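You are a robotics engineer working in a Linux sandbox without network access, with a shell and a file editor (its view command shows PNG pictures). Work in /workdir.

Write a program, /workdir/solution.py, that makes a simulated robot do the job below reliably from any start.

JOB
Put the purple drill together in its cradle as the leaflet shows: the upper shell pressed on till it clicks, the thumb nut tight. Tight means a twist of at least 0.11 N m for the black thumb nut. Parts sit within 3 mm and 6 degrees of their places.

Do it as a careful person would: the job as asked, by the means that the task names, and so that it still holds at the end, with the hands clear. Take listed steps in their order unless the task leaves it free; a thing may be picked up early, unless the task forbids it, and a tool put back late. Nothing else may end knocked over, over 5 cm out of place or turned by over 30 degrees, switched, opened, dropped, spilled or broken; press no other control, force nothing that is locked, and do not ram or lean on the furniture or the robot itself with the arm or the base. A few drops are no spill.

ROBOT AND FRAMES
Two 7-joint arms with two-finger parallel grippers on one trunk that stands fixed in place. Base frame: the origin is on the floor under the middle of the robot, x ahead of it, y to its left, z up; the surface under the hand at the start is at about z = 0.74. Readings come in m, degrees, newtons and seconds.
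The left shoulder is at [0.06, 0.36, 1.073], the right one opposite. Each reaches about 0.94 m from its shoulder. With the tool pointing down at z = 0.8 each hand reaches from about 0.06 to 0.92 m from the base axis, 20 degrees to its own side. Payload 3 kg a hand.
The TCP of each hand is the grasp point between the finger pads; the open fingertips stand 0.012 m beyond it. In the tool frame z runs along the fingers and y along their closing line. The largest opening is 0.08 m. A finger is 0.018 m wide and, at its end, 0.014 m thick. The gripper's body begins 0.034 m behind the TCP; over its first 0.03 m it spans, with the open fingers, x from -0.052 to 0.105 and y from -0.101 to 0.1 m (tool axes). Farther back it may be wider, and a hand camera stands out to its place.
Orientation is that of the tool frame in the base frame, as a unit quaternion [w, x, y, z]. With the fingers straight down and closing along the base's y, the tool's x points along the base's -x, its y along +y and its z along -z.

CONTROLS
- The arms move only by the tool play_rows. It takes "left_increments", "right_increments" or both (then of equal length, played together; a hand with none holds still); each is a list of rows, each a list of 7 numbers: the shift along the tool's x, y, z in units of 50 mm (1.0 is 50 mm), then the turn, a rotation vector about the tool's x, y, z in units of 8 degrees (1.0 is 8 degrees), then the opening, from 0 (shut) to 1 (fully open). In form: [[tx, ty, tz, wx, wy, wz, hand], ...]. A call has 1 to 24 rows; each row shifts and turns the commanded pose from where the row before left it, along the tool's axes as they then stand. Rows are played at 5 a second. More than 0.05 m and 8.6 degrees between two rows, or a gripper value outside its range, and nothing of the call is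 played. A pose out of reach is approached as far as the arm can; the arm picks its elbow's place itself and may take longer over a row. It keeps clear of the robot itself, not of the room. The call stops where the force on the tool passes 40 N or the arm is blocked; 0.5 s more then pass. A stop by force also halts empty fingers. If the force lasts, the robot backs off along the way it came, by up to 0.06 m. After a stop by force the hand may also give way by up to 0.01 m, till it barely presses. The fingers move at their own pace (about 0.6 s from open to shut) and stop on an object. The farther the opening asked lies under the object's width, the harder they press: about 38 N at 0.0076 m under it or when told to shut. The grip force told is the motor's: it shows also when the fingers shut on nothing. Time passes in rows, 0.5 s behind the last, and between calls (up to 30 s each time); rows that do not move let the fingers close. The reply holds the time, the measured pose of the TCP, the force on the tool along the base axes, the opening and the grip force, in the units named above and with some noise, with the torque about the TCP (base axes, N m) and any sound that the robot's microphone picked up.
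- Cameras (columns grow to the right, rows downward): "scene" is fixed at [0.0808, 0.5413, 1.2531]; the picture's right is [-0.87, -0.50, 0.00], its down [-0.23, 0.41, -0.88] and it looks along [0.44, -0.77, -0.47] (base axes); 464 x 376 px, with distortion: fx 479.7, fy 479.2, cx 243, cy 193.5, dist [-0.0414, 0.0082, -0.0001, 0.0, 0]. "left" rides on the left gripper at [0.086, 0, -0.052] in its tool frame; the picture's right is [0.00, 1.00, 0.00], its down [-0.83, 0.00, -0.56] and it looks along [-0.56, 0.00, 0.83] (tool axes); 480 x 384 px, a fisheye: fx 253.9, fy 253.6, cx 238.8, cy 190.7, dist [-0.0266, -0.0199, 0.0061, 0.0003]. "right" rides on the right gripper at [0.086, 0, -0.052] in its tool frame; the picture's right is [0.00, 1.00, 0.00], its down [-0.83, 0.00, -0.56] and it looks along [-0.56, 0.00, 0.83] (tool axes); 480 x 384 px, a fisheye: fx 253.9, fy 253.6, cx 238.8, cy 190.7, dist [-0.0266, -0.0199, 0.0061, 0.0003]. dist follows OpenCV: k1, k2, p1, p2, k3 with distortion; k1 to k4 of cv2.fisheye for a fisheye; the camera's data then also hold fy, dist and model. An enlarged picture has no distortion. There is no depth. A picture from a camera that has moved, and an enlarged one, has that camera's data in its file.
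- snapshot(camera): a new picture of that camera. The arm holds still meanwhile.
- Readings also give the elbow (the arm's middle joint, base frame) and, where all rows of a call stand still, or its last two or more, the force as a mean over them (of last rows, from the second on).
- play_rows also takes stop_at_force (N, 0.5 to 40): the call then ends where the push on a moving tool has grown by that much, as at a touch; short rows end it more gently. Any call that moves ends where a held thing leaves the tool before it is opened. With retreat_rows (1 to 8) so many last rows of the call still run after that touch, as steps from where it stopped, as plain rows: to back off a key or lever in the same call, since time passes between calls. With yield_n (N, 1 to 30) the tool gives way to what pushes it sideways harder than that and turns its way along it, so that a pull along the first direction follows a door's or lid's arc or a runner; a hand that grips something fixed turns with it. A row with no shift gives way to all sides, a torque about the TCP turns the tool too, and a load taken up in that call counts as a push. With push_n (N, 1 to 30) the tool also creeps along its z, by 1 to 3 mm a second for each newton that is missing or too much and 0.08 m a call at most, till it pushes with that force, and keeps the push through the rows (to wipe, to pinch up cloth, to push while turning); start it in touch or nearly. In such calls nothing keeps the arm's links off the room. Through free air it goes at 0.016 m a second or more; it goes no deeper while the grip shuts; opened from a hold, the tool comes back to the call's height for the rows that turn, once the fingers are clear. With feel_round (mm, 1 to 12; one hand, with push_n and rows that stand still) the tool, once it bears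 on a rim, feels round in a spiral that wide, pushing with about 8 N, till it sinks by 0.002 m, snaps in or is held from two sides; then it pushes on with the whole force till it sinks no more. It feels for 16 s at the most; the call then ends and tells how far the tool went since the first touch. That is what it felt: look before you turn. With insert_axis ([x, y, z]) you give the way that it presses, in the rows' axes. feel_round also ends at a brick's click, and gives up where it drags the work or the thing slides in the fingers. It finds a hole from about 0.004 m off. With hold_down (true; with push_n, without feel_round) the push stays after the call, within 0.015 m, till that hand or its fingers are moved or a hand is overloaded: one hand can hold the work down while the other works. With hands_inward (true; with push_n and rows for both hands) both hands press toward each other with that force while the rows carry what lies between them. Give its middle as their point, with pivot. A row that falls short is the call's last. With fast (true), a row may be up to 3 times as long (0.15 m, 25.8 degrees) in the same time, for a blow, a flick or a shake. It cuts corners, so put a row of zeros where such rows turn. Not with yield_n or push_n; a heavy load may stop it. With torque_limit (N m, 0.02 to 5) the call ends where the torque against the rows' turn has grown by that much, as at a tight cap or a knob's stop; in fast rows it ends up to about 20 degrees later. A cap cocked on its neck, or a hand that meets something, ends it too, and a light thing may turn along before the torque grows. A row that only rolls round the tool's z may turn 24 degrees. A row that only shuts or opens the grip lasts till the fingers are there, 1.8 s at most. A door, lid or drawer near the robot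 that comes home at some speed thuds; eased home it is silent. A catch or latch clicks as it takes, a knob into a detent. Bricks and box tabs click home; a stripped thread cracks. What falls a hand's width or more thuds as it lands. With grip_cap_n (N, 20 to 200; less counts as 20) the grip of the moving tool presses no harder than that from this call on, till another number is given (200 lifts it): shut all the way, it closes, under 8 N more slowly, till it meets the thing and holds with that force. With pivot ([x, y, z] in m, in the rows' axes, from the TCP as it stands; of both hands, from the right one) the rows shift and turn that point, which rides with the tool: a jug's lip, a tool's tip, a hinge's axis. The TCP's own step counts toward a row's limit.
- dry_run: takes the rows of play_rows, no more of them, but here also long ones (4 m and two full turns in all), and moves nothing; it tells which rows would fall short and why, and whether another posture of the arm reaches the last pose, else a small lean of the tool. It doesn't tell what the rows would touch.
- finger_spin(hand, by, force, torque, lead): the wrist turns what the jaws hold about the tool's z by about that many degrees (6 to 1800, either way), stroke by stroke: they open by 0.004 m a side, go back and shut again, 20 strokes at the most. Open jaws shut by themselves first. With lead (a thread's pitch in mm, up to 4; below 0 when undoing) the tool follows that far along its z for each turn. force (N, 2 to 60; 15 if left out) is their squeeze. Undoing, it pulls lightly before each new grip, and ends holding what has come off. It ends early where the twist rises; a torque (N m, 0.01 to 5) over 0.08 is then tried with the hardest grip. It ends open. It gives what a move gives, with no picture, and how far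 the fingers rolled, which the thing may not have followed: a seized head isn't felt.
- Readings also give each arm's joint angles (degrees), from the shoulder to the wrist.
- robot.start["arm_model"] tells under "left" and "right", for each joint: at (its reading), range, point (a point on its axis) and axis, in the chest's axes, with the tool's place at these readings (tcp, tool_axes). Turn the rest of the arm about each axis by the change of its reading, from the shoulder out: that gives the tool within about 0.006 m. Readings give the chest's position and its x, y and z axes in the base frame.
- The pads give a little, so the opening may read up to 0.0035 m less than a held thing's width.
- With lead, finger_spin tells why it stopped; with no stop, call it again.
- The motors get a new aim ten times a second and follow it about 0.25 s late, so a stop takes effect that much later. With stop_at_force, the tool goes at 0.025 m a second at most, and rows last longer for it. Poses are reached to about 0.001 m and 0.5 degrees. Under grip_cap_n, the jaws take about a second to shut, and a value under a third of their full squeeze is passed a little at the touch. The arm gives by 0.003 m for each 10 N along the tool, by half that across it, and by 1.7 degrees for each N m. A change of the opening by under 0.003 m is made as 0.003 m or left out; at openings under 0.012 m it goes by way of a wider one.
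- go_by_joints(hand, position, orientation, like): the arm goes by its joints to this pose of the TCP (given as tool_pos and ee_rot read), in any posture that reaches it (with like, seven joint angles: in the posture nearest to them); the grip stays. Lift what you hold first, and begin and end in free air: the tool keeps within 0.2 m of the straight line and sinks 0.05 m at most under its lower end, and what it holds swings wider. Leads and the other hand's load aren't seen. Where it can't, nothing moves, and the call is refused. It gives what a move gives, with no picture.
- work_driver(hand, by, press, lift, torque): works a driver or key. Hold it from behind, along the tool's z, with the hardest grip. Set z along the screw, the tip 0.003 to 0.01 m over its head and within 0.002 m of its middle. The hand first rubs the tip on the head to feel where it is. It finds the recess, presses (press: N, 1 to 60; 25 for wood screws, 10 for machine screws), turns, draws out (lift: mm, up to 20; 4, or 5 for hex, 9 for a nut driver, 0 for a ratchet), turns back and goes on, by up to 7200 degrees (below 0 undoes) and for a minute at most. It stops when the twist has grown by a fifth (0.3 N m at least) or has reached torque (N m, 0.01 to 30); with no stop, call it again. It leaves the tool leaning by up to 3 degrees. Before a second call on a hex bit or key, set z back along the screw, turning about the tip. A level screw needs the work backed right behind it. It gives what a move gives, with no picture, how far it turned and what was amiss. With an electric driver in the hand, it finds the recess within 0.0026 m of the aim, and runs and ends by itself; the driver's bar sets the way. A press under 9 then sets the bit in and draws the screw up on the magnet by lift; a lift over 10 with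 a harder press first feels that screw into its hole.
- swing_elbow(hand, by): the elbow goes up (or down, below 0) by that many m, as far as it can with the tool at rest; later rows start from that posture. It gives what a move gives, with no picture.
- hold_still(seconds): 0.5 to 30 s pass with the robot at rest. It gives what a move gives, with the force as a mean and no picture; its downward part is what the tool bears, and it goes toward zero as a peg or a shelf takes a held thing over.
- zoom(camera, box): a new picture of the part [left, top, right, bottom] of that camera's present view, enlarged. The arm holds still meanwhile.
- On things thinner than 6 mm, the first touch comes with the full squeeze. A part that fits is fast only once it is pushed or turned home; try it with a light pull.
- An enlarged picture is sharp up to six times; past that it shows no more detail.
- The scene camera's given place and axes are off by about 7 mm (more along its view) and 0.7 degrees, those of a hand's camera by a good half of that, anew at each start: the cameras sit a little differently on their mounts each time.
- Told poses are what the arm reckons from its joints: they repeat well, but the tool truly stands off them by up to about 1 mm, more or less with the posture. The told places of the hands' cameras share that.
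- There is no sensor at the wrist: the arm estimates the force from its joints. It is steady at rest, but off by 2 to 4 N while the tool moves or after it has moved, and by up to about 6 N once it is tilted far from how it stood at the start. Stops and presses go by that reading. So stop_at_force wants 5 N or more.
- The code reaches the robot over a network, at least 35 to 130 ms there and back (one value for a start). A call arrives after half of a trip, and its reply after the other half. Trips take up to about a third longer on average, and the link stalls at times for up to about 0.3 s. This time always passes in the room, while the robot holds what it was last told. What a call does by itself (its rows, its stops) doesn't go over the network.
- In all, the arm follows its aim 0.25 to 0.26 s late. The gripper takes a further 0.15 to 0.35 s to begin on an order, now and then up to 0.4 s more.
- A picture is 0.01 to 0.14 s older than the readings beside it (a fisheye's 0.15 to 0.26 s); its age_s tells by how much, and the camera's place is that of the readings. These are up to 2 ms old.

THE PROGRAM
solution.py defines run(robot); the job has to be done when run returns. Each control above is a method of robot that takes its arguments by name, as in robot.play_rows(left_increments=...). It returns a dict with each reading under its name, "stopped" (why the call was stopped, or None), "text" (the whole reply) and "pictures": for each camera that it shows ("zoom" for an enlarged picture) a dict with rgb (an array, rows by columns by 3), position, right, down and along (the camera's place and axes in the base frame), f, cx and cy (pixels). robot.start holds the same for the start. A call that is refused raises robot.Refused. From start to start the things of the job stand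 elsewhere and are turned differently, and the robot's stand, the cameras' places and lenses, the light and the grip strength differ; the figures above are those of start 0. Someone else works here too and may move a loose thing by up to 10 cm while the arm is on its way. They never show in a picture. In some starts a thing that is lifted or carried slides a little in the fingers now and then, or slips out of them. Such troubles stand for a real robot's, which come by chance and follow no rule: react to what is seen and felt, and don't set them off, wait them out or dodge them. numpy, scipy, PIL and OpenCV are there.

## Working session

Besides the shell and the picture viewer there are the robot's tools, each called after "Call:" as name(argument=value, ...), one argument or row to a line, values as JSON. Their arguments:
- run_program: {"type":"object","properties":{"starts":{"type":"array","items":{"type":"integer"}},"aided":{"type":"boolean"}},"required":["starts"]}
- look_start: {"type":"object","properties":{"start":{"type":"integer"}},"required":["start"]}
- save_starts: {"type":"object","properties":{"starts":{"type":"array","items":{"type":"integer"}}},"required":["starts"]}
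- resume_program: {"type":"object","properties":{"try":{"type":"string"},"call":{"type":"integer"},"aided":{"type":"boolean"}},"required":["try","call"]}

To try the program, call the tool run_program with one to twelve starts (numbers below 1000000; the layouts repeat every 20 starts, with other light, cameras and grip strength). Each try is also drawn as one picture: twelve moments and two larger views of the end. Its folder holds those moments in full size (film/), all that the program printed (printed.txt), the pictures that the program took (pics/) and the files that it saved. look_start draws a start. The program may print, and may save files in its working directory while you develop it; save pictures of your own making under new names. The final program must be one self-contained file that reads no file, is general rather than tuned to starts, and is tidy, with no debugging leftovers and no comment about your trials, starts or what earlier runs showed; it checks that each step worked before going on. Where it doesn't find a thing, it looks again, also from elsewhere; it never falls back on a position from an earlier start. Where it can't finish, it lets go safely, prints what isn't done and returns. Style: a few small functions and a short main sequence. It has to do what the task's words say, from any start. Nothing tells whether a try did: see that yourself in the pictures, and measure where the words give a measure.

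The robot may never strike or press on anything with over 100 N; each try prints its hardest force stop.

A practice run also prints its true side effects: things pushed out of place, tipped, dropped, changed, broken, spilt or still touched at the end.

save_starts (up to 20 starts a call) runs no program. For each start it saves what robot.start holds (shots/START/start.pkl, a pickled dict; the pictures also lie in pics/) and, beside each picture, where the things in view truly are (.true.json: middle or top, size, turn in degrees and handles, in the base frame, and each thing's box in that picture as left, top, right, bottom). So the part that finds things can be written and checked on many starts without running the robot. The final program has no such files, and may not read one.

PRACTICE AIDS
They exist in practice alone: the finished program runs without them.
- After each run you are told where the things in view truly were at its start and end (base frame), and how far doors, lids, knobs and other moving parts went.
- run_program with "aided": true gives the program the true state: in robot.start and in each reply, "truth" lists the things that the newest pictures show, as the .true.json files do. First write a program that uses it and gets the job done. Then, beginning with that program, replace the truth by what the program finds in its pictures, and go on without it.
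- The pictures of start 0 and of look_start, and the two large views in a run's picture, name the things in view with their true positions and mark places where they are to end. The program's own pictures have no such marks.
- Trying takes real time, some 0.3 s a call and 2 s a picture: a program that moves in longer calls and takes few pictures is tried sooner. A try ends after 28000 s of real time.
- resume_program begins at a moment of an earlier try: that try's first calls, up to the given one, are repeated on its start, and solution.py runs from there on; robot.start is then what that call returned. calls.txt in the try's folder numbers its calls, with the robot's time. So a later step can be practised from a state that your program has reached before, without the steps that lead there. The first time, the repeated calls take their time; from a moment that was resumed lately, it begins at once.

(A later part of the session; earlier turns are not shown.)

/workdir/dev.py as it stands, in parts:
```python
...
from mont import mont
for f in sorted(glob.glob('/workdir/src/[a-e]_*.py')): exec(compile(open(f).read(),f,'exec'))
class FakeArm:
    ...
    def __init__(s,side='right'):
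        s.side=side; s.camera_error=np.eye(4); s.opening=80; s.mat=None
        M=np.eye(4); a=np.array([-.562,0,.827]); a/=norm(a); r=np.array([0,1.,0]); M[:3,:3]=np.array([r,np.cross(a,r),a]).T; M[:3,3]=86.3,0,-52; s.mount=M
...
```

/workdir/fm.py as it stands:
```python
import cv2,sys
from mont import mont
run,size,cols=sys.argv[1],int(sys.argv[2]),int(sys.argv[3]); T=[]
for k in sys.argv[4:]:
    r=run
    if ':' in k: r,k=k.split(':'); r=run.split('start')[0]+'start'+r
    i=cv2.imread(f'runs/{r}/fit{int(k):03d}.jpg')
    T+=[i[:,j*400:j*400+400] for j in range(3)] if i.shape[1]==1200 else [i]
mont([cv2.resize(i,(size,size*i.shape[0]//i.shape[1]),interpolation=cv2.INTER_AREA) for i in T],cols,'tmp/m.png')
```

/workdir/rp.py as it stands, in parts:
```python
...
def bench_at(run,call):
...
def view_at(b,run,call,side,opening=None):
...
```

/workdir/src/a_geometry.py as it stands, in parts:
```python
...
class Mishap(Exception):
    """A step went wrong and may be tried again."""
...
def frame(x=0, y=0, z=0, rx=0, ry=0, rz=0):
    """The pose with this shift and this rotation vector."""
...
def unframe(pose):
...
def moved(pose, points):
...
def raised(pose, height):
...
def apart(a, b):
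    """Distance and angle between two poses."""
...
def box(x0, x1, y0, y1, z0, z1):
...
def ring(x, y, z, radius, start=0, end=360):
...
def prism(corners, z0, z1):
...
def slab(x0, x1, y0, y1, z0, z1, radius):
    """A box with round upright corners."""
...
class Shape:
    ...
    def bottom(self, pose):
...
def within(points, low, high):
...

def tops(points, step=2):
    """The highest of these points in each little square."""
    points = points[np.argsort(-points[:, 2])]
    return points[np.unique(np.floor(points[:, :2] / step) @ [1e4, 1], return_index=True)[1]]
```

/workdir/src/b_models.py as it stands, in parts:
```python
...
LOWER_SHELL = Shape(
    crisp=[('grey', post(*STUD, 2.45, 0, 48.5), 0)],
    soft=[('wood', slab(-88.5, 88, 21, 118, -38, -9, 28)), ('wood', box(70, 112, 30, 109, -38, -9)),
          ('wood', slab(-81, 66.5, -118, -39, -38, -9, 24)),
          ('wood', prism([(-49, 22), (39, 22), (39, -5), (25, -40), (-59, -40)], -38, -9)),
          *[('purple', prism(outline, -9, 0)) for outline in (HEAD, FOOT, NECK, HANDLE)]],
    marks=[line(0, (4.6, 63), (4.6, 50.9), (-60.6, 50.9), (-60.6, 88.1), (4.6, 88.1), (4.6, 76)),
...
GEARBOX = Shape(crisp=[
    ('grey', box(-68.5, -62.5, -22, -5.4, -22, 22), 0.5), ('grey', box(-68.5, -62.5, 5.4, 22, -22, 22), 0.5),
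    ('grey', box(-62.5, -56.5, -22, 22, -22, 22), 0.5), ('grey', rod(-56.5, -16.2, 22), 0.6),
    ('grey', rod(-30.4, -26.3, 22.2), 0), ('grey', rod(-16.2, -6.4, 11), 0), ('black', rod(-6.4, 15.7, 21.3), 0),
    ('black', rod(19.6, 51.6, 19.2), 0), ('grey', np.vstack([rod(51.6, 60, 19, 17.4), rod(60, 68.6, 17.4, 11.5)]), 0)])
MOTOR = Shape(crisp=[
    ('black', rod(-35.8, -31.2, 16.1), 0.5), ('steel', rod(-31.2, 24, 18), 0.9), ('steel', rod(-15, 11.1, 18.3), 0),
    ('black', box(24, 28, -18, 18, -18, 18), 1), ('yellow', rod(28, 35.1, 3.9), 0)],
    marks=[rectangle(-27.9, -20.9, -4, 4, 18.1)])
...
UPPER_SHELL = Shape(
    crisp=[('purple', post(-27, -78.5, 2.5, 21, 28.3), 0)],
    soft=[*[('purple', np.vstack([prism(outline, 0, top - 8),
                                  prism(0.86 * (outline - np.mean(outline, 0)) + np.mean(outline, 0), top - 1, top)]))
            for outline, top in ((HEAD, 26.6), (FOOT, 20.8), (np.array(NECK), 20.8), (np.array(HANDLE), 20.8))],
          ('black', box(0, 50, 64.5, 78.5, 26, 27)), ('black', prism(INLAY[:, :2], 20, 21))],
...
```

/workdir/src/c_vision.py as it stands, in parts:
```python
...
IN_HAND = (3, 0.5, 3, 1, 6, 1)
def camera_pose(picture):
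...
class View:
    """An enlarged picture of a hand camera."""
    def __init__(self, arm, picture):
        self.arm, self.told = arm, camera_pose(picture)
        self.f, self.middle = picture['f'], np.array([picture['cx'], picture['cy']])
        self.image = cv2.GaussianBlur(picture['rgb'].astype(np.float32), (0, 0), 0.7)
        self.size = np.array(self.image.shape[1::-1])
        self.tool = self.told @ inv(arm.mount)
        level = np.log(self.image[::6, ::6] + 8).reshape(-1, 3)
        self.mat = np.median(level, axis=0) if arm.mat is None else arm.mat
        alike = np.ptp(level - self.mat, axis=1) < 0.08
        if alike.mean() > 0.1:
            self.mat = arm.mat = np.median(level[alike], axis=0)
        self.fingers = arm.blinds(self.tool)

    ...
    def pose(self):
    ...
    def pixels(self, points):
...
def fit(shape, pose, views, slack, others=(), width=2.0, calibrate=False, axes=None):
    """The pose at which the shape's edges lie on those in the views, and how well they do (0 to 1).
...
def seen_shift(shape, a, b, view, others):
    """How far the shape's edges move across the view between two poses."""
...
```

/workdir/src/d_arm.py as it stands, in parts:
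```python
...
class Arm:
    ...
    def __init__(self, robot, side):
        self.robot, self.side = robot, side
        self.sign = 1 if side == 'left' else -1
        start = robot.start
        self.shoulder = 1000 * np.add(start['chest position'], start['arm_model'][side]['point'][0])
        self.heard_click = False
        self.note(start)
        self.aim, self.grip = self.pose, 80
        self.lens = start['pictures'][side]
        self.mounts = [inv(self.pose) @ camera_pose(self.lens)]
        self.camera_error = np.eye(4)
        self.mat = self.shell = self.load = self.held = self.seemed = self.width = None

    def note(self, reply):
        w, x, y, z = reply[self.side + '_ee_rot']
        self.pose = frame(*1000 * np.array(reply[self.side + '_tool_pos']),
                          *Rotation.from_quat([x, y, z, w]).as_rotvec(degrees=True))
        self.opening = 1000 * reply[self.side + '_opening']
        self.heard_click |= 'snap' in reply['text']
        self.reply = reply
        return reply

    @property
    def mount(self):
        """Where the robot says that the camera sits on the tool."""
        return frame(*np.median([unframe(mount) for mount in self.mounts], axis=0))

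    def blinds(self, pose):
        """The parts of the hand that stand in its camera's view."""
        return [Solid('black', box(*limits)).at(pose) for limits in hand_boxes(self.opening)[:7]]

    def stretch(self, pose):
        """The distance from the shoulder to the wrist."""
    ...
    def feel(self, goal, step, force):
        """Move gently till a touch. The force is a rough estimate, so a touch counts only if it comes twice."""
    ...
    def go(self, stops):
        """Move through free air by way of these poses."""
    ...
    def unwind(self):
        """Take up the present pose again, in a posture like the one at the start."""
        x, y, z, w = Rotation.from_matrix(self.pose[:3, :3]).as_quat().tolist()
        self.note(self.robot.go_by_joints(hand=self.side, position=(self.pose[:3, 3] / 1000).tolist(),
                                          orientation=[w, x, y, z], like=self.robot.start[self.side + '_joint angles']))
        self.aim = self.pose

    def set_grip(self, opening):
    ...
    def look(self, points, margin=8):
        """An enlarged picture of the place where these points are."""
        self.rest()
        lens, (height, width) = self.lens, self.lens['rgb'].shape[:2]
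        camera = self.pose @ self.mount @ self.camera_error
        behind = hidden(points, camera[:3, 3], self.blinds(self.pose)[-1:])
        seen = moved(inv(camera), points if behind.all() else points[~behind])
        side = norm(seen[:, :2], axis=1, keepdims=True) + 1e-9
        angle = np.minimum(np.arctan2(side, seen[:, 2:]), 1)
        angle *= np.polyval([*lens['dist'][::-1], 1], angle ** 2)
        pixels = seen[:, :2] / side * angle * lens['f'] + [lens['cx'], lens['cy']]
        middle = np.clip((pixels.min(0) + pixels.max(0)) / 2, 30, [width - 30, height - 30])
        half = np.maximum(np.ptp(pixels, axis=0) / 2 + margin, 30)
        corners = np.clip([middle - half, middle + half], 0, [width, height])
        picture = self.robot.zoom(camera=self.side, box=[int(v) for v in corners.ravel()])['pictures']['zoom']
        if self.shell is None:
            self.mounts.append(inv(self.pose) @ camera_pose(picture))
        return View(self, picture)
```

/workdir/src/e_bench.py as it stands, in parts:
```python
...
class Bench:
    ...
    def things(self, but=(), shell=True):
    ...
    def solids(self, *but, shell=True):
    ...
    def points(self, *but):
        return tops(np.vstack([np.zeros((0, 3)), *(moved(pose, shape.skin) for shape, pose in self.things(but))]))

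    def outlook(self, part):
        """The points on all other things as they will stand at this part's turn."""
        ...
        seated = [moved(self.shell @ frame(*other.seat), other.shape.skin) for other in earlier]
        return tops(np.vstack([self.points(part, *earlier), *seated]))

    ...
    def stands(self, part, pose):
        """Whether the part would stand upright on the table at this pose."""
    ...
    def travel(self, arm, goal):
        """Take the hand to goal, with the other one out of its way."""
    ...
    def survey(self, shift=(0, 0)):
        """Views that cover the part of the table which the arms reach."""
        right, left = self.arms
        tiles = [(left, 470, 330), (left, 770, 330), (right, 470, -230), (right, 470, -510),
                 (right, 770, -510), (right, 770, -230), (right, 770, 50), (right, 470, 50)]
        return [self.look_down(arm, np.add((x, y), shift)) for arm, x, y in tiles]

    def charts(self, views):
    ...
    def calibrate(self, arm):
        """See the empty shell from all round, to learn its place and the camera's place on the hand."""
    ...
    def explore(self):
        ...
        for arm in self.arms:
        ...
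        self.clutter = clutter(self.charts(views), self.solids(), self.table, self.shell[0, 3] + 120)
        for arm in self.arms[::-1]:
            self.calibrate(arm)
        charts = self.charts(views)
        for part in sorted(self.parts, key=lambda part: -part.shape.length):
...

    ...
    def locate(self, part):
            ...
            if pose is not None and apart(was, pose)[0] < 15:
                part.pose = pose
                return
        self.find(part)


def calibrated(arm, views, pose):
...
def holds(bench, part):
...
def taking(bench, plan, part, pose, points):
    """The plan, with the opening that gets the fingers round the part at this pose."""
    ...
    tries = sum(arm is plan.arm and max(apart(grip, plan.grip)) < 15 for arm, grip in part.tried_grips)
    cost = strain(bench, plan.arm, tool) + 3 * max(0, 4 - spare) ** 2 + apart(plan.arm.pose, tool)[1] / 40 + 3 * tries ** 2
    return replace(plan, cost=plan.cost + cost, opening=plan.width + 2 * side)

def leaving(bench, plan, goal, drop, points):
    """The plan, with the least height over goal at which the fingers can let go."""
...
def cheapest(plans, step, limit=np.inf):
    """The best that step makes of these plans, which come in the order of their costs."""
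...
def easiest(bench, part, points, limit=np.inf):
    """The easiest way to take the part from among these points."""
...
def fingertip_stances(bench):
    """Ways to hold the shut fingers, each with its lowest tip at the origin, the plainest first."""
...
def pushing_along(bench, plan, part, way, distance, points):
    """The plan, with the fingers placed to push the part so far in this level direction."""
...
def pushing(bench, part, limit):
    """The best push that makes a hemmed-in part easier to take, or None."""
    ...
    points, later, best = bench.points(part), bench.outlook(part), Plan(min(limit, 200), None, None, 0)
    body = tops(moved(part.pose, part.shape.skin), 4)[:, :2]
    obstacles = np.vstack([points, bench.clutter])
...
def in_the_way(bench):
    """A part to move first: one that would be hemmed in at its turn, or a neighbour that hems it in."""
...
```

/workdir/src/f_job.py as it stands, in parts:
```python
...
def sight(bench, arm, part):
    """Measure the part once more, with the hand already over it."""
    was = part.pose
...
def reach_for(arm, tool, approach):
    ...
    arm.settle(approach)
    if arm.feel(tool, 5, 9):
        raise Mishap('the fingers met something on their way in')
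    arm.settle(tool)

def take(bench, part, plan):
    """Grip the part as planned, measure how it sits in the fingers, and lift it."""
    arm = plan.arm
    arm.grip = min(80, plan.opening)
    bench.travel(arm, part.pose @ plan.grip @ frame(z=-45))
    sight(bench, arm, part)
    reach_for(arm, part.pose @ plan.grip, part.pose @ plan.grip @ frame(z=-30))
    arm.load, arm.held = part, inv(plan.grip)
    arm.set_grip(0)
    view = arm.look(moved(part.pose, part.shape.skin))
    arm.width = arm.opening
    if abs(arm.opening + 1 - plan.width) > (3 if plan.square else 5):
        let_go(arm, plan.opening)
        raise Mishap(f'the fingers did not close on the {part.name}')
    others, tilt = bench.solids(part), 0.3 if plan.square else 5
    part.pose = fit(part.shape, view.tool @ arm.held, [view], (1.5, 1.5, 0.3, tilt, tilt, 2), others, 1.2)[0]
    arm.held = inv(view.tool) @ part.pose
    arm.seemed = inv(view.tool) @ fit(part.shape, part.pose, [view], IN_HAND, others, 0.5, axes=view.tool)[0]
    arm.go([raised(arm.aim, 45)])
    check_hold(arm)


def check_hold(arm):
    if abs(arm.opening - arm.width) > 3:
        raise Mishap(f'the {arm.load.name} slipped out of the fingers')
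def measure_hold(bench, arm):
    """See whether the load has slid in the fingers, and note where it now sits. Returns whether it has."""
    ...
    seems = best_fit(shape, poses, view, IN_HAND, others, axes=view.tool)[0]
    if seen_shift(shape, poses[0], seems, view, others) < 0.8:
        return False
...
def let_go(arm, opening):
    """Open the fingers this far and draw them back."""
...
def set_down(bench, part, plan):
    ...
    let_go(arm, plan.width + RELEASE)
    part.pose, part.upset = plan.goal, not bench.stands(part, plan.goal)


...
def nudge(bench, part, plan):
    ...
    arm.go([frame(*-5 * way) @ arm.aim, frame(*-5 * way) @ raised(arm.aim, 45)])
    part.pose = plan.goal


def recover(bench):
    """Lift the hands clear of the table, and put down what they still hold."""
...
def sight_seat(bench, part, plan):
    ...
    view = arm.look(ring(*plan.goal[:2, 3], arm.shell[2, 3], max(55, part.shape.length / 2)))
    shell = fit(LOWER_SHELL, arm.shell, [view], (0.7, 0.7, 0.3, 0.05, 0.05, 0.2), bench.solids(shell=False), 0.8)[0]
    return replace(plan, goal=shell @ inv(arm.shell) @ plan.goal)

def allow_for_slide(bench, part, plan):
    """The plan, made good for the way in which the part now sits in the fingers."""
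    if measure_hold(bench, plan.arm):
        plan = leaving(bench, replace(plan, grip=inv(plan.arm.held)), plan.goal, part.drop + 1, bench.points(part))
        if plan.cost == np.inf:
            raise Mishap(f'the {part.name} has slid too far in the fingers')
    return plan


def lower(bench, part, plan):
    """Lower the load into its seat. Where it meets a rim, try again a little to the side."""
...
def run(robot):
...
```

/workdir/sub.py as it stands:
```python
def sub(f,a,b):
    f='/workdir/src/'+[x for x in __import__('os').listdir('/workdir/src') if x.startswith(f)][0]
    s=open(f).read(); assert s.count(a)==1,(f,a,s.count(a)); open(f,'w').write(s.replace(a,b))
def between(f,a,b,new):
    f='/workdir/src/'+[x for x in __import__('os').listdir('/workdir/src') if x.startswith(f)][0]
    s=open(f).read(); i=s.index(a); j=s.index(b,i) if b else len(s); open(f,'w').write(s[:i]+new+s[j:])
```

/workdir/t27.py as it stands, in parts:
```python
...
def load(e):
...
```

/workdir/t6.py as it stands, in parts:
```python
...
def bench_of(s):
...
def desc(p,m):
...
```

```bash
cd /workdir && cat > tmp/e1.py <<'EOF'
import sys; sys.path.insert(0,'/workdir')
from sub import *
# 1 walls
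sub('a_','''def tops(points, step=2):
    """The highest of these points in each little square."""
    points = points[np.argsort(-points[:, 2])]
    return points[np.unique(np.floor(points[:, :2] / step) @ [1e4, 1], return_index=True)[1]]
''','''def thinned(points, cell=(2, 2, 7)):
    """The highest of these points in each little cell."""
    points = points[np.argsort(-points[:, 2])]
    return points[np.unique(np.floor(points / cell) @ [1e8, 1e4, 1], return_index=True)[1]]

''')
sub('e_','''        return tops(np.vstack([np.zeros((0, 3)), *(moved(pose, shape.skin) for shape, pose in self.things(but))]))
''','''        points = np.vstack([np.zeros((0, 3)), *(moved(pose, shape.skin) for shape, pose in self.things(but))])
        return thinned(points[points[:, 2] > self.table + 2])
''')
sub('e_','return tops(np.vstack([self.points(part, *earlier), *seated]))','return thinned(np.vstack([self.points(part, *earlier), *seated]))')
sub('e_','body = tops(moved(part.pose, part.shape.skin), 4)[:, :2]','body = thinned(moved(part.pose, part.shape.skin), (4, 4, 500))[:, :2]')
sub('b_','''    soft=[('wood', slab(-88.5, 88, 21, 118, -38, -9, 28)), ('wood', box(70, 112, 30, 109, -38, -9)),
          ('wood', slab(-81, 66.5, -118, -39, -38, -9, 24)),
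          ('wood', prism([(-49, 22), (39, 22), (39, -5), (25, -40), (-59, -40)], -38, -9)),
''','''    soft=[('wood', slab(-90.5, 90, 19, 120, -38, -9, 28)), ('wood', box(70, 114, 28, 111, -38, -9)),
          ('wood', slab(-83, 68.5, -120, -37, -38, -9, 24)),
          ('wood', prism([(-51, 22), (41, 22), (41, -5), (27, -40), (-61, -40)], -38, -9)),
''')
# 2
sub('f_','''    if arm.feel(tool, 5, 9):
''','''    if arm.feel(tool, 5, 9) or apart(arm.pose, tool)[0] > 2.5:
''')
# 3
sub('e_','apart(plan.arm.pose, tool)[1] / 40 + 3 * tries ** 2','apart(plan.arm.pose, tool)[1] / 40 + 10 * tries ** 2')
sub('f_','''    part.pose, part.upset = plan.goal, not bench.stands(part, plan.goal)
''','''    part.pose = plan.goal
    if bench.stands(part, part.pose):
        part.upset, part.tried_grips = False, part.tried_grips[:-1]
''')
# 4
sub('d_','''        self.heard_click = False
''','''        self.heard_click, self.height_error = False, 0
''')
sub('d_','''        self.pose = frame(*1000 * np.array(reply[self.side + '_tool_pos']),
''','''        self.pose = frame(*1000 * np.array(reply[self.side + '_tool_pos']) - [0, 0, self.height_error],
''')
sub('d_','''    @property
    def mount(self):
''','''    def agree_with(self, other):
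        """From now on reckon heights as the other arm does."""
        error = (self.shell - other.shell)[2, 3]
        self.pose, self.aim, self.shell = (raised(pose, -error) for pose in (self.pose, self.aim, self.shell))
        self.height_error += error

    @property
    def mount(self):
''')
sub('d_','''        self.note(self.robot.go_by_joints(hand=self.side, position=(self.pose[:3, 3] / 1000).tolist(),
                                          orientation=[w, x, y, z], like=self.robot.start[self.side + '_joint angles']))
''','''        self.note(self.robot.go_by_joints(hand=self.side, position=list(self.reply[self.side + '_tool_pos']),
                                          orientation=[w, x, y, z], like=self.robot.start[self.side + '_joint angles']))
''')
sub('d_','''        x, y, z, w = Rotation.from_matrix(self.pose[:3, :3]).as_quat().tolist()
        self.note(self.robot.go_by_joints(hand=self.side, position=list(self.reply[self.side + '_tool_pos']),
                                          orientation=[w, x, y, z], like=self.robot.start[self.side + '_joint angles']))
''','''        position, orientation = (list(self.reply[self.side + key]) for key in ('_tool_pos', '_ee_rot'))
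        self.note(self.robot.go_by_joints(hand=self.side, position=position, orientation=orientation,
                                          like=self.robot.start[self.side + '_joint angles']))
''')
sub('c_','self.arm, self.told = arm, camera_pose(picture)','self.arm, self.told = arm, raised(camera_pose(picture), -arm.height_error)')
sub('d_','''        if self.shell is None:
            self.mounts.append(inv(self.pose) @ camera_pose(picture))
        return View(self, picture)
''','''        view = View(self, picture)
        if self.shell is None:
            self.mounts.append(inv(self.pose) @ view.told)
        return view

''')
sub('e_','''        for arm in self.arms[::-1]:
            self.calibrate(arm)
''','''        right, left = self.arms
        self.calibrate(left)
        self.calibrate(right)
        left.agree_with(right)
''')
sub('f_','(0.7, 0.7, 0.3, 0.05, 0.05, 0.2)','(0.7, 0.7, 0.4, 0.08, 0.08, 0.3)')
# 5
sub('f_','''    """Measure the part once more, with the hand already over it."""''','''    """Measure the part once more, with the hand already over it. Returns the view."""''')
sub('f_','''    part.pose = pose


def reach_for''','''    part.pose = pose
    return view


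def reach_for''')
between('f_','def take(','def check_hold','''def take(bench, part, plan):
    """Grip the part as planned, measure how it sits in the fingers, and lift it."""
    arm, others, tilt = plan.arm, bench.solids(part), 0.3 if plan.square else 5
    arm.grip = min(80, plan.opening)
    bench.travel(arm, part.pose @ plan.grip @ frame(z=-55))
    views = [sight(bench, arm, part)]
    reach_for(arm, part.pose @ plan.grip, part.pose @ plan.grip @ frame(z=-30))
    views.append(arm.look(moved(part.pose, part.shape.skin)))
    part.pose = fit(part.shape, part.pose, views, (1.5, 1.5, 1, tilt, tilt, 2), others, 1.2)[0]
    arm.load, arm.held = part, inv(plan.grip)
    arm.set_grip(0)
    view = arm.look(moved(part.pose, part.shape.skin))
    arm.width = arm.opening
    if abs(arm.opening + 1 - plan.width) > (3 if plan.square else 5):
        let_go(arm, plan.opening)
        raise Mishap(f'the fingers did not close on the {part.name}')
    part.pose = fit(part.shape, part.pose, [view], (1.5, 1.5, 0.1, tilt, tilt, 2), others, 1.2)[0]
    arm.held = inv(view.tool) @ part.pose
    arm.seemed = inv(view.tool) @ fit(part.shape, part.pose, [view], IN_HAND, others, 0.5, axes=view.tool)[0]
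    arm.go([raised(arm.aim, 45)])
    check_hold(arm)


''')
# 6
sub('f_','if seen_shift(shape, poses[0], seems, view, others) < 0.8:','if seen_shift(shape, poses[0], seems, view, others) < (0.8 if shape is UPPER_SHELL else 1.2):')
between('f_','def allow_for_slide','def lower','''def allow_for_slide(bench, part, plan):
    """The plan, made good for the way in which the part now sits in the fingers."""
    measure_hold(bench, plan.arm)
    plan = leaving(bench, replace(plan, grip=inv(plan.arm.held)), plan.goal, part.drop + 1, bench.points(part))
    if plan.cost == np.inf:
        raise Mishap(f'the {part.name} has slid too far in the fingers')
    return plan


''')
EOF
python tmp/e1.py && sed -i 's/s.side=side; s.camera_error/s.side=side; s.height_error=0; s.camera_error/' dev.py && grep -n "tops" src/*.py *.py | head; (OMP_NUM_THREADS=1 python t6.py 0 1 2 3 4 5 6 7 8 9 > tmp/a.txt 2>&1 & OMP_NUM_THREADS=1 python t6.py 10 11 12 13 14 15 16 17 18 19 > tmp/b.txt 2>&1; wait); cat tmp/a.txt tmp/b.txt
```

```text
src/d_arm.py:124:    def go(self, stops):
src/d_arm.py:127:                             for a, b in zip([self.aim, *stops], stops) for pose in self.line(a, b, 32)])
src/e_bench.py:77:            stops = [first, frame(x=-back) @ way[len(way) // 2], last]
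src/e_bench.py:78:            way = [first, *arm.line(*stops[:2], 15), *arm.line(*stops[1:], 15)]
src/e_bench.py:80:            routes.append((min(self.room(pose, boxes, high) for pose in way), stops))
solution.py:209:def tops(points, step=2):
solution.py:796:    def go(self, stops):
solution.py:799:                             for a, b in zip([self.aim, *stops], stops) for pose in self.line(a, b, 32)])
solution.py:871:        return tops(np.vstack([np.zeros((0, 3)), *(moved(pose, shape.skin) for shape, pose in self.things(but))]))
solution.py:877:        return tops(np.vstack([self.points(part, *earlier), *seated]))
Still running in the background as job /tmp/bash_jobs.1000/5af13c78f9f6 (pid 7657).
```

```bash
cd /workdir && cat tmp/a.txt tmp/b.txt
```

```text
 0||mot R42 p-6 >> |swi R29 p12 >> ||||blo R10 >> ||| 35s
 1|lig R2 >> blo R40 p30 r17 PUSH[-96. -29.] >> ||||||||| 126s
 2|||||||||| 7s
 3|gea R43 p-24 r5 l5|mot R4 >> mot L74 p-18 r-11 l15|swi R26 p-12 l3|sli R28 p-24 l3|||||| 84s
 4|gea R11 r6 >> |mot R13 r-6 >> |||||||| 29s
 5|gea R30 r12 l5|mot R34 p-12 l7|||||||| 20s
 6||mot R45 p6 l7|||||||| 11s
 7||mot R35 p-6 >> ||||lig R30 p-18 >> |||| 37s
 8|||||||||| 8s
 9|||||||blo R1 >> ||| 10s
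10|hol R6 >> |mot R49 p6 >> ||||lig R27 p6 l1|blo R31 p18 r-6 >> ||| 57s
11|nut R7 p-6 >> ||||boa R88 p15 r10 PUSH[ 8. 24.] >> boa R63 p24 >> ||blo L14 p-6 >> ||| 113s
12|gea R18 p-24 >> gea R37 r12 l7|mot R4 >> mot L74 p-18 r-11 l15|swi R29 p-12 l3|sli R28 p-24 l3||work light NONE||||nut R32 p-12 413s
```

```bash
cd /workdir && kill -- -$(cat /tmp/bash_jobs.1000/5af13c78f9f6/pid); cat tmp/b.txt | tail -n +4; cat > t35.py <<'EOF'
from t6 import *
import cProfile,pstats
b=bench_of(12)
print(len(b.points()),[len(s.skin) for s in (LOWER_SHELL,UPPER_SHELL,GEARBOX,MOTOR)])
for p in b.parts: print(p.name,unframe(inv(b.shell)@p.pose).round())
t=time.time(); b.points(); print(time.time()-t)
cProfile.run('in_the_way(b)','tmp/prof'); pstats.Stats('tmp/prof').sort_stats('cumtime').print_stats(14)
EOF
OMP_NUM_THREADS=1 python t35.py | cut -c1-150; ./lg3 027_start12 100 260 | head -50
```

```text
26209 [46854, 17288, 11463, 5710]
gearbox [323. 118. -16.   0.   0.  97.]
motor [155. -26. -20.   0.   0. 177.]
trigger switch [309. -85. -26.   0.   0.  52.]
direction slider [  83. -206.   -9.    0.    0.   26.]
speed board [ 172. -184.  -27.    0.    0.  -71.]
work light [128.  98. -28.   0.   0. -54.]
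contact block [ 240. -265.  -27.   -0.   -0. -117.]
upper shell [-170.  -38.  -38.    0.    0.    8.]
bit holder [416.  86. -32.   0.   0. -90.]
thumb nut [  12. -131.  -29.    0.    0.  -69.]
0.02162766456604004
Fri Dec 25 05:20:36 2026    tmp/prof

         7384701 function calls in 40.455 seconds

   Ordered by: cumulative time
   List reduced from 204 to 14 due to restriction <14>

   ncalls  tottime  percall  cumtime  percall filename:lineno(function)
        1    0.000    0.000   40.455   40.455 {built-in method builtins.exec}
        1    0.000    0.000   40.455   40.455 <string>:1(<module>)
        1    0.001    0.001   40.455   40.455 /workdir/src/e_bench.py:491(in_the_way)
       50    0.126    0.003   36.716    0.734 /workdir/src/e_bench.py:366(cheapest)
    24491    2.303    0.000   26.425    0.001 /workdir/src/a_geometry.py:195(clearance)
    11310    0.065    0.000   21.888    0.002 /workdir/src/e_bench.py:88(room)
    55354    0.202    0.000   21.514    0.000 /workdir/src/e_bench.py:344(taking)
   154853   21.337    0.000   21.337    0.000 /workdir/src/a_geometry.py:189(within)
       13    0.000    0.000   20.104    1.546 /workdir/src/e_bench.py:376(easiest)
        1    0.004    0.004   20.089   20.089 /workdir/src/e_bench.py:448(pushing)
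    28088    0.032    0.000   16.709    0.001 /workdir/src/e_bench.py:378(<lambda>)
     5040    0.015    0.000   14.944    0.003 /workdir/src/e_bench.py:467(<lambda>)
     5040    0.501    0.000   14.929    0.003 /workdir/src/e_bench.py:429(pushing_along)
    57254    0.047    0.000    5.441    0.000 /workdir/src/d_arm.py:84(reaches)


spot upper shell [732.5 167.5 739.5 0 0. -81.7] err [-0.5 0.5 -1. ] yaw 0.3 tilt 0
spot gearbox [888.3 -325.5 761.7 0 0. 6.6] err [-0.7 0.5 -0.3] yaw -0.4 tilt 0
spot motor [745.8 -157.9 757.8 0 0 86.4] err [0.8 0.1 -0.2] yaw -0.6 tilt 0
spot bit holder [856.9 -418.7 745.5 0 0 -179.7] err [-0.1 0.3 -0.5] yaw 0.3 tilt 0
spot direction slider [565.1 -86.3 768.5 0 0 115.8] err [0.1 -0.3 -0.5] yaw 179.8 tilt 0
spot trigger switch [686.7 -312. 751.5 0 0 -38.4] err [0.6 0.3 -0.5] yaw -0.4 tilt 0
spot speed board [586.8 -175. 750.5 0 0. -160.9] err [-0.2 0 -0.5] yaw 0.1 tilt 0
spot contact block [506. -242.3 750.5 0 0 153. ] err [0.4 0.4 -0.5] yaw -0.0 tilt 0
spot work light [869.3 -130.9 749.5 0 0. -143.7] err [0.2 0.2 -0.5] yaw 0.3 tilt 0
spot thumb nut [640.4 -14.1 748.5 0 0 48.1] err [0.4 0.9 -0.5] yaw -152.9 tilt 0
#119 [193s] place gearbox
spot work light [868.7 -130.9 749.5 0 0 -144.6] err [-0.4 0.2 -0.5] yaw -0.6 tilt 0
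plan right cost 44 pitch 30 roll 9 w 0 open 0 lift 0 push goal [798.7 -130.2 749.5 0 0 -144.6]
#125 [232s] nudge work light
#156 recognise3 [820.1 -149.4 749.4 0.9 1.5 -135.8] [0.65]
FOUND work light [820.1 -149.4 749.5 0 0. -135.8] tilt 0 upset False err [-0.5 0.1 -0.5] yaw 0.2 tilt 0
spot gearbox [888.8 -325.7 761.6 0 0. 6.7] err [-0.2 0.3 -0.4] yaw -0.3 tilt 0
plan right cost 21 pitch -18 roll 0 w 43 open 55 lift 0 set down goal [540. 80. 761.7 0 0 -90. ]
#167 sight4 [0.3 0.1 -0.1 0 0. 0 ] 0.5 err [0. 0.5 -0.5] yaw -0.3 tilt 0
#176 fit5 GEARBOX moved [0.3 0.1 -0.2 0 0.4 -0.1] merit 0.47
#176 fit6 GEARBOX moved [-0.2 0 -0.1 0 0.4 0 ] merit 0.49
held vs plan [0.3 0.1 -0.2 0 0.4 -0.1] opening 43.7 err [0.1 0.2 -45.5] yaw -0.4 tilt 0
#183 hold7 same [0.1 -0.1 0 -0.2 0.4 0 ] gearbox shift 0.12 op 43.7
spot gearbox [540.7 80.5 761.6 0 0. -89.9] err [-0.3 0.5 -0.4] yaw 0.1 tilt 0
plan right cost 39 pitch 0 roll 12 w 43 open 55 lift 7 seat goal [839.8 -79.9 778.3 0 0.2 -90.2]
#198 fit8 LOWER_SHELL moved [-0.5 0.4 0.2 0 0 0 ] merit 0.77
#203 sight9 [0.6 0.2 -0.1 0 0 -0.1] 0.49 err [-0.1 0 -0.5] yaw 0.0 tilt 0
#211 fit10 GEARBOX moved [-0.8 0.1 0 0 0.4 0.6] merit 0.44
#211 fit11 GEARBOX moved [-0.2 0 0 -0.3 0.1 0 ] merit 0.44
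held vs plan [-0.8 0.1 0 0 0.4 0.6] opening 43.0 err [0.5 0.4 -45.4] yaw 0.4 tilt 0
#218 hold12 same [-0.3 0 0.1 -0.4 0.4 0.1] gearbox shift 0.39 op 43.0
lowered [0.6 -0.4 6.9 -0.1 0 -0.3] lift 7
#236 inspect13 gearbox [-0.6 0 0.2 0.3 0.5 0.2] 0.52 err [-0.2 0.7 -0.6] yaw 0.0 tilt 0
#236 [421s] place motor
spot motor [745.4 -158.1 757.8 0 0 86.6] err [0.4 -0.1 -0.2] yaw -0.4 tilt 0
plan right cost 4 pitch 0 roll 0 w 36 open 48 lift 0 set down goal [540. 100. 757.8 0 0 -150. ]
#246 sight14 [0.3 0 -0.3 0 0 0 ] 0.58 err [0.5 0.2 -0.4] yaw -0.4 tilt 0
#252 fit15 MOTOR moved [-0.1 0 0.2 0 0.1 -0.1] merit 0.57
#252 fit16 MOTOR moved [-0.1 0 0.1 0 0.2 0 ] merit 0.57
held vs plan [-0.1 0 0.2 0 0.1 -0.1] opening 35.4 err [0.6 0.2 -44.3] yaw -0.5 tilt 0
#259 hold17 SLID [0.3 0 -0.9 0.6 -1. 0.2] motor shift 1.17 op 35.4
```

```bash
cd /workdir && cat > tmp/e2.py <<'EOF'
import sys; sys.path.insert(0,'/workdir')
from sub import *
between('a_','def within','def clearance','''def within(points, low, high):
    return points.take(np.flatnonzero(cv2.inRange(points[None], low, high)), axis=0) if len(points) else points


''')
EOF
python tmp/e2.py; OMP_NUM_THREADS=1 python t35.py | cut -c1-150 | tail -22
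```

```text
         9672080 function calls in 25.542 seconds

   Ordered by: cumulative time
   List reduced from 213 to 14 due to restriction <14>

   ncalls  tottime  percall  cumtime  percall filename:lineno(function)
        1    0.000    0.000   25.542   25.542 {built-in method builtins.exec}
        1    0.000    0.000   25.542   25.542 <string>:1(<module>)
        1    0.001    0.001   25.542   25.542 /workdir/src/e_bench.py:491(in_the_way)
       50    0.127    0.003   22.013    0.440 /workdir/src/e_bench.py:366(cheapest)
        1    0.005    0.005   14.790   14.790 /workdir/src/e_bench.py:448(pushing)
    24491    2.366    0.000   11.743    0.000 /workdir/src/a_geometry.py:193(clearance)
     5040    0.015    0.000   11.332    0.002 /workdir/src/e_bench.py:467(<lambda>)
     5040    0.544    0.000   11.317    0.002 /workdir/src/e_bench.py:429(pushing_along)
       13    0.000    0.000   10.509    0.808 /workdir/src/e_bench.py:376(easiest)
    55354    0.212    0.000   10.423    0.000 /workdir/src/e_bench.py:344(taking)
    11310    0.058    0.000    7.859    0.001 /workdir/src/e_bench.py:88(room)
    28088    0.026    0.000    7.330    0.000 /workdir/src/e_bench.py:378(<lambda>)
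   154853    0.388    0.000    6.495    0.000 /workdir/src/a_geometry.py:189(within)
    57254    0.047    0.000    5.159    0.000 /workdir/src/d_arm.py:84(reaches)
```

```bash
cd /workdir && cat > t36.py <<'EOF'
from t6 import *
b=bench_of(12)
def draw(b,name,extra=()):
    im=np.full((1000,1000,3),255,np.uint8)
    def px(P): return np.int32(np.c_[500-(P[:,1]+150)*1.6,500-(P[:,0]-750)*1.6])
    for P,c in ((b.clutter,(200,200,200)),(b.points(),(120,60,0)),*extra):
        for u in px(P): cv2.circle(im,tuple(map(int,u)),1,c,-1)
    cv2.imwrite(name,im)
draw(b,'tmp/m.png')
L=b.parts[5]
for p in b.parts: print(p.name,unframe(p.pose).round())
print('now',easiest(b,L,b.points(L)).cost,'later',easiest(b,L,b.outlook(L)).cost)
p=pushing(b,L,np.inf); print(p and desc(p,L))
G=b.parts[0]; G.pose=frame(540,80,762,rz=-90)
print('now',easiest(b,L,b.points(L)).cost)
p=pushing(b,L,np.inf); print(p and desc(p,L))
EOF
OMP_NUM_THREADS=1 python t36.py
```

```text
gearbox [ 889. -326.  762.    0.    0.    7.]
motor [ 745. -158.  758.    0.    0.   87.]
trigger switch [ 686. -312.  752.    0.    0.  -38.]
direction slider [565. -86. 769.   0.   0. -64.]
speed board [ 587. -175.  751.   -0.   -0. -161.]
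work light [ 869. -131.  750.   -0.   -0. -144.]
contact block [ 506. -243.  751.    0.    0.  153.]
upper shell [733. 167. 740.   0.   0. -82.]
bit holder [ 857. -419.  746.   -0.   -0. -180.]
thumb nut [ 640.  -15.  749.   -0.   -0. -159.]
now inf later inf
None
now inf
None
```

View /workdir/tmp/m.png

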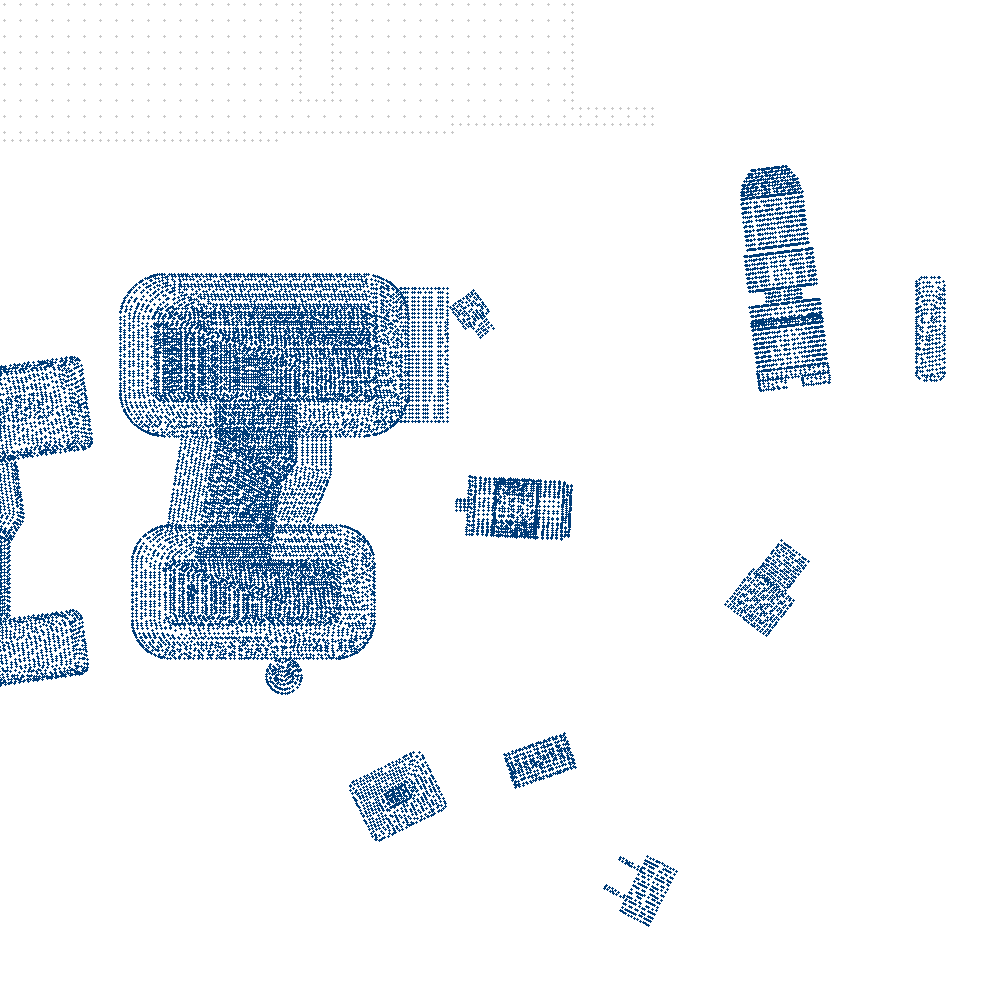

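```bash
cd /workdir && cat > t37.py <<'EOF'
from t6 import *
from collections import Counter
b=bench_of(12); part=b.parts[5]; bench=b
points, later = bench.points(part), bench.outlook(part)
body = thinned(moved(part.pose, part.shape.skin), (4,4,500))[:, :2]
obstacles = np.vstack([points, bench.clutter])
obstacles = KDTree(obstacles[obstacles[:, 2] > part.shape.bottom(part.pose) + 3, :2])
gap = min(4, obstacles.query(body)[0].min() - 1.5); print('gap',gap)
axis = part.pose[:2, np.abs(part.pose[2, :3]).argmin()]
heading = np.degrees(np.arctan2(axis[1], axis[0]))
for way in ring(0, 0, 0, 1, heading, heading + 360)[:-1:2, :2]:
    o=f'{np.degrees(np.arctan2(way[1],way[0])):.0f}: '
    for distance in 25, 45, 70, 100, 150:
        if any(obstacles.query(body + gone * way)[0].min() < gap for gone in range(5, distance + 10, 5)):
            o+='blocked'; break
        goal = frame(*distance * way) @ part.pose
        after = cheapest(holds(bench, part)[::3], lambda plan: taking(bench, plan, part, goal, later), 70)
        push = cheapest(fingertip_stances(bench), lambda plan: pushing_along(bench, plan, part, way, distance, points)) if after.cost<200 else None
        o+=f'[{distance} after {after.cost:.0f} push {push and round(min(999,push.cost))}] '
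    print(o)
EOF
OMP_NUM_THREADS=1 python t37.py; python fm.py 027_start12 420 3 1 2 3 2>&1 | tail -1; ls runs/027_start12/pics | head -80 | tr '\n' ' '
```

```text
gap 0.6943729396720602
-144: [25 after inf push None] [45 after 30 push 999] [70 after 16 push 999] [100 after 12 push 999] [150 after 12 push 999] 
-126: [25 after 92 push 999] [45 after 31 push 999] [70 after 16 push 999] [100 after 14 push 999] [150 after 12 push 999] 
-108: [25 after 89 push 999] [45 after 51 push 999] [70 after 23 push 999] [100 after 17 push 999] [150 after 14 push 999] 
-90: [25 after inf push None] [45 after 55 push 999] [70 after 31 push 999] [100 after 29 push 999] [150 after 26 push 999] 
-72: [25 after inf push None] [45 after 51 push 999] [70 after 45 push 999] [100 after 48 push 999] [150 after 53 push 999] 
-54: [25 after inf push None] [45 after inf push None] [70 after inf push None] [100 after inf push None] [150 after inf push None] 
-36: [25 after inf push None] [45 after inf push None] [70 after inf push None] [100 after inf push None] blocked
-18: [25 after inf push None] [45 after inf push None] [70 after inf push None] [100 after inf push None] blocked
0: [25 after inf push None] [45 after inf push None] [70 after inf push None] [100 after inf push None] blocked
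18: blocked
36: blocked
54: blocked
72: blocked
90: blocked
108: blocked
126: blocked
144: blocked
162: blocked
180: [25 after inf push None] [45 after inf push None] [70 after 16 push 999] blocked
-162: [25 after inf push None] [45 after 35 push 999] [70 after 14 push 999] blocked
000_left.json 000_left.png 000_right.json 000_right.png 000_scene.json 000_scene.png 013_zoom.json 013_zoom.png 018_zoom.json 018_zoom.png 028_zoom.json 028_zoom.png 033_zoom.json 033_zoom.png 038_zoom.json 038_zoom.png 043_zoom.json 043_zoom.png 048_zoom.json 048_zoom.png 052_zoom.json 052_zoom.png 062_zoom.json 062_zoom.png 068_zoom.json 068_zoom.png 074_zoom.json 074_zoom.png 080_zoom.json 080_zoom.png 086_zoom.json 086_zoom.png 092_zoom.json 092_zoom.png 098_zoom.json 098_zoom.png 109_zoom.json 109_zoom.png 114_zoom.json 114_zoom.png 120_zoom.json 120_zoom.png 126_zoom.json 126_zoom.png 132_zoom.json 132_zoom.png 137_zoom.json 137_zoom.png 143_zoom.json 143_zoom.png 150_zoom.json 150_zoom.png 169_zoom.json 169_zoom.png 175_zoom.json 175_zoom.png 180_zoom.json 180_zoom.png 185_zoom.json 185_zoom.png 192_zoom.json 192_zoom.png 197_zoom.json 197_zoom.png 207_zoom.json 207_zoom.png 215_zoom.json 215_zoom.png 225_zoom.json 225_zoom.png 231_zoom.json 231_zoom.png 236_zoom.json 236_zoom.png 244_zoom.json 244_zoom.png 252_zoom.json 252_zoom.png 271_zoom.json 271_zoom.png 
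```

```bash
cd /workdir && cat > t38.py <<'EOF'
from rp import *
import sys
run=sys.argv[1]; ims=[]
for call in map(int,sys.argv[2:]):
    b=bench_at(run,call)
    for a in b.arms: a.height_error=0
    v=view_at(b,run,call,'right',80)
    im=np.clip(v.image,0,255).astype(np.uint8)[:,:,::-1].copy(); k=700/max(im.shape[:2]); im=cv2.resize(im,None,fx=k,fy=k,interpolation=cv2.INTER_CUBIC)
    for s in LOWER_SHELL.solids:
        if s.colour!='wood': continue
        for z,c in((-9,(255,255,0)),(-38,(0,0,255))):
            P=s.corners[np.abs(s.corners[:,2]-z)<.1]; P=P[ConvexHull(P[:,:2]).vertices]
            u=(v.pixels(moved(b.shell,P))+.5)*k-.5
            cv2.polylines(im,[np.int32(u*16)],True,c,1,cv2.LINE_AA,4)
    ims.append(cv2.copyMakeBorder(im,0,700-im.shape[0],0,700-im.shape[1],0))
cv2.imwrite('tmp/m.png',np.vstack([np.hstack(ims[:2]),np.hstack(ims[2:])]))
EOF
cat pic.py; python - <<'EOF'
import json,glob
for f in sorted(glob.glob('/workdir/runs/027_start12/pics/*zoom.json'))[:27]:
    j=json.load(open(f)); j=j.get('camera',j) if isinstance(j.get('camera'),dict) else j
    print(f[-13:-10],[round(x,2) for x in j['position']],[round(x,2) for x in j['along']])
EOF
grep -n "spot work\|sight.*\|thumb nut" runs/027_start12/log.txt | tail -32 | cut -c1-100 | grep -i "sight\|recog" | tail -5; head -c 600 runs/027_start12/calls.txt
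```

```text
import glob,sys
def pic(run,call):
    "file of the zoom picture taken at this call of a run folder"
    d=glob.glob(f'/workdir/runs/{run}')[0]
    calls=[int(l.split()[0]) for l in open(d+'/calls.txt') if l.split()[-1]=='zoom']
    files=sorted(glob.glob(d+'/pics/*_zoom.png'),key=lambda f:int(f.split('/')[-1].split('_')[0]))
    k=max(i for i,c in enumerate(calls) if c<=call)
    return files[k]
if __name__=='__main__':
    from mont import mont
    fs=[pic(sys.argv[1],int(c)) for c in sys.argv[2:]]; print(fs); mont(fs,min(3,len(fs)),'/workdir/tmp/m.png',1)
013 [0.5, 0.33, 1.14] [-0.21, -0.0, -0.98]
018 [0.77, 0.33, 1.14] [-0.21, -0.0, -0.98]
028 [0.47, -0.23, 1.14] [-0.21, 0.0, -0.98]
033 [0.47, -0.51, 1.14] [-0.21, 0.02, -0.98]
038 [0.77, -0.51, 1.14] [-0.21, -0.0, -0.98]
043 [0.77, -0.23, 1.14] [-0.21, -0.0, -0.98]
048 [0.77, 0.05, 1.14] [-0.21, -0.0, -0.98]
052 [0.47, 0.05, 1.14] [-0.21, 0.01, -0.98]
062 [0.76, -0.0, 1.0] [-0.16, -0.0, -0.99]
068 [0.81, 0.04, 0.97] [-0.66, -0.12, -0.74]
074 [0.71, 0.05, 1.0] [-0.06, -0.29, -0.96]
080 [0.75, 0.13, 0.95] [0.14, -0.78, -0.61]
086 [0.65, 0.03, 0.99] [0.46, 0.0, -0.89]
092 [0.63, -0.03, 0.94] [0.83, 0.14, -0.54]
098 [0.7, -0.06, 0.98] [0.35, 0.5, -0.79]
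109 [0.76, -0.0, 1.0] [-0.16, -0.0, -0.99]
114 [0.82, -0.05, 0.97] [-0.66, 0.12, -0.74]
120 [0.72, -0.05, 1.0] [-0.05, 0.29, -0.95]
126 [0.75, -0.13, 0.95] [0.14, 0.78, -0.61]
132 [0.65, -0.04, 0.99] [0.46, -0.0, -0.89]
137 [0.63, 0.02, 0.94] [0.83, -0.15, -0.54]
143 [0.7, 0.06, 0.98] [0.35, -0.5, -0.8]
150 [0.87, -0.13, 0.98] [-0.21, 0.0, -0.98]
169 [0.8, -0.13, 1.14] [-0.21, 0.0, -0.98]
175 [0.82, -0.15, 0.99] [-0.21, 0.0, -0.98]
180 [0.83, -0.25, 0.94] [-0.22, 0.61, -0.76]
185 [0.72, -0.15, 0.94] [0.65, -0.0, -0.76]
342:      #751 sight77 [-0.3  0.2  0.1 -0.  -0.  -6.3] [0.44, 0.42, 0.3, 0.22, 0.12, 0.12, 0.15] err
366:      #793 sight80 [ 0.1  0.4  0.  -0.   0.   4.6] [0.44, 0.42, 0.19, 0.11, 0.45, 0.19, 0.12] er
390:      #835 sight83 [ 0.2  0.1  0.  -0.  -0.   0.1] [0.76, 0.18, 0.2, 0.72, 0.21, 0.16, 0.76] err
1 1.4 s swing_elbow
2 2.3 s swing_elbow
3 3.3 s play_rows
4 6.6 s play_rows
5 7.6 s swing_elbow
6 13.1 s play_rows
7 14.4 s play_rows
8 15.2 s play_rows
9 16.2 s swing_elbow
10 17.3 s hold_still
11 17.5 s zoom
12 20.1 s play_rows
13 21.1 s swing_elbow
14 22.2 s hold_still
15 22.3 s zoom
16 23.1 s play_rows
17 27.0 s play_rows
18 28.1 s swing_elbow
19 32.1 s play_rows
20 33.0 s play_rows
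21 33.9 s swing_elbow
22 35.0 s hold_still
23 35.1 s zoom
24 37.7 s play_rows
25 39.4 s swing_elbow
26 40.5 s hold_still
27 40.6 s zoom
28 43.4 s play_rows
29 44.3 s swing_elbow
30 45.5 s hold_still
31 45.6 s z
```

```bash
cd /workdir && grep zoom runs/027_start12/calls.txt | sed -n '16,27p' | tr '\n' ' '; python t38.py 027_start12 124 $(grep zoom runs/027_start12/calls.txt | sed -n '19p;20p;21p' | cut -d' ' -f1)
```

```text
89 132.8 s zoom 94 137.7 s zoom 99 143.9 s zoom 104 149.9 s zoom 109 157.1 s zoom 114 162.1 s zoom 119 167.7 s zoom 125 209.4 s zoom 142 248.6 s zoom 147 256.7 s zoom 152 262.9 s zoom 156 269.1 s zoom 
```

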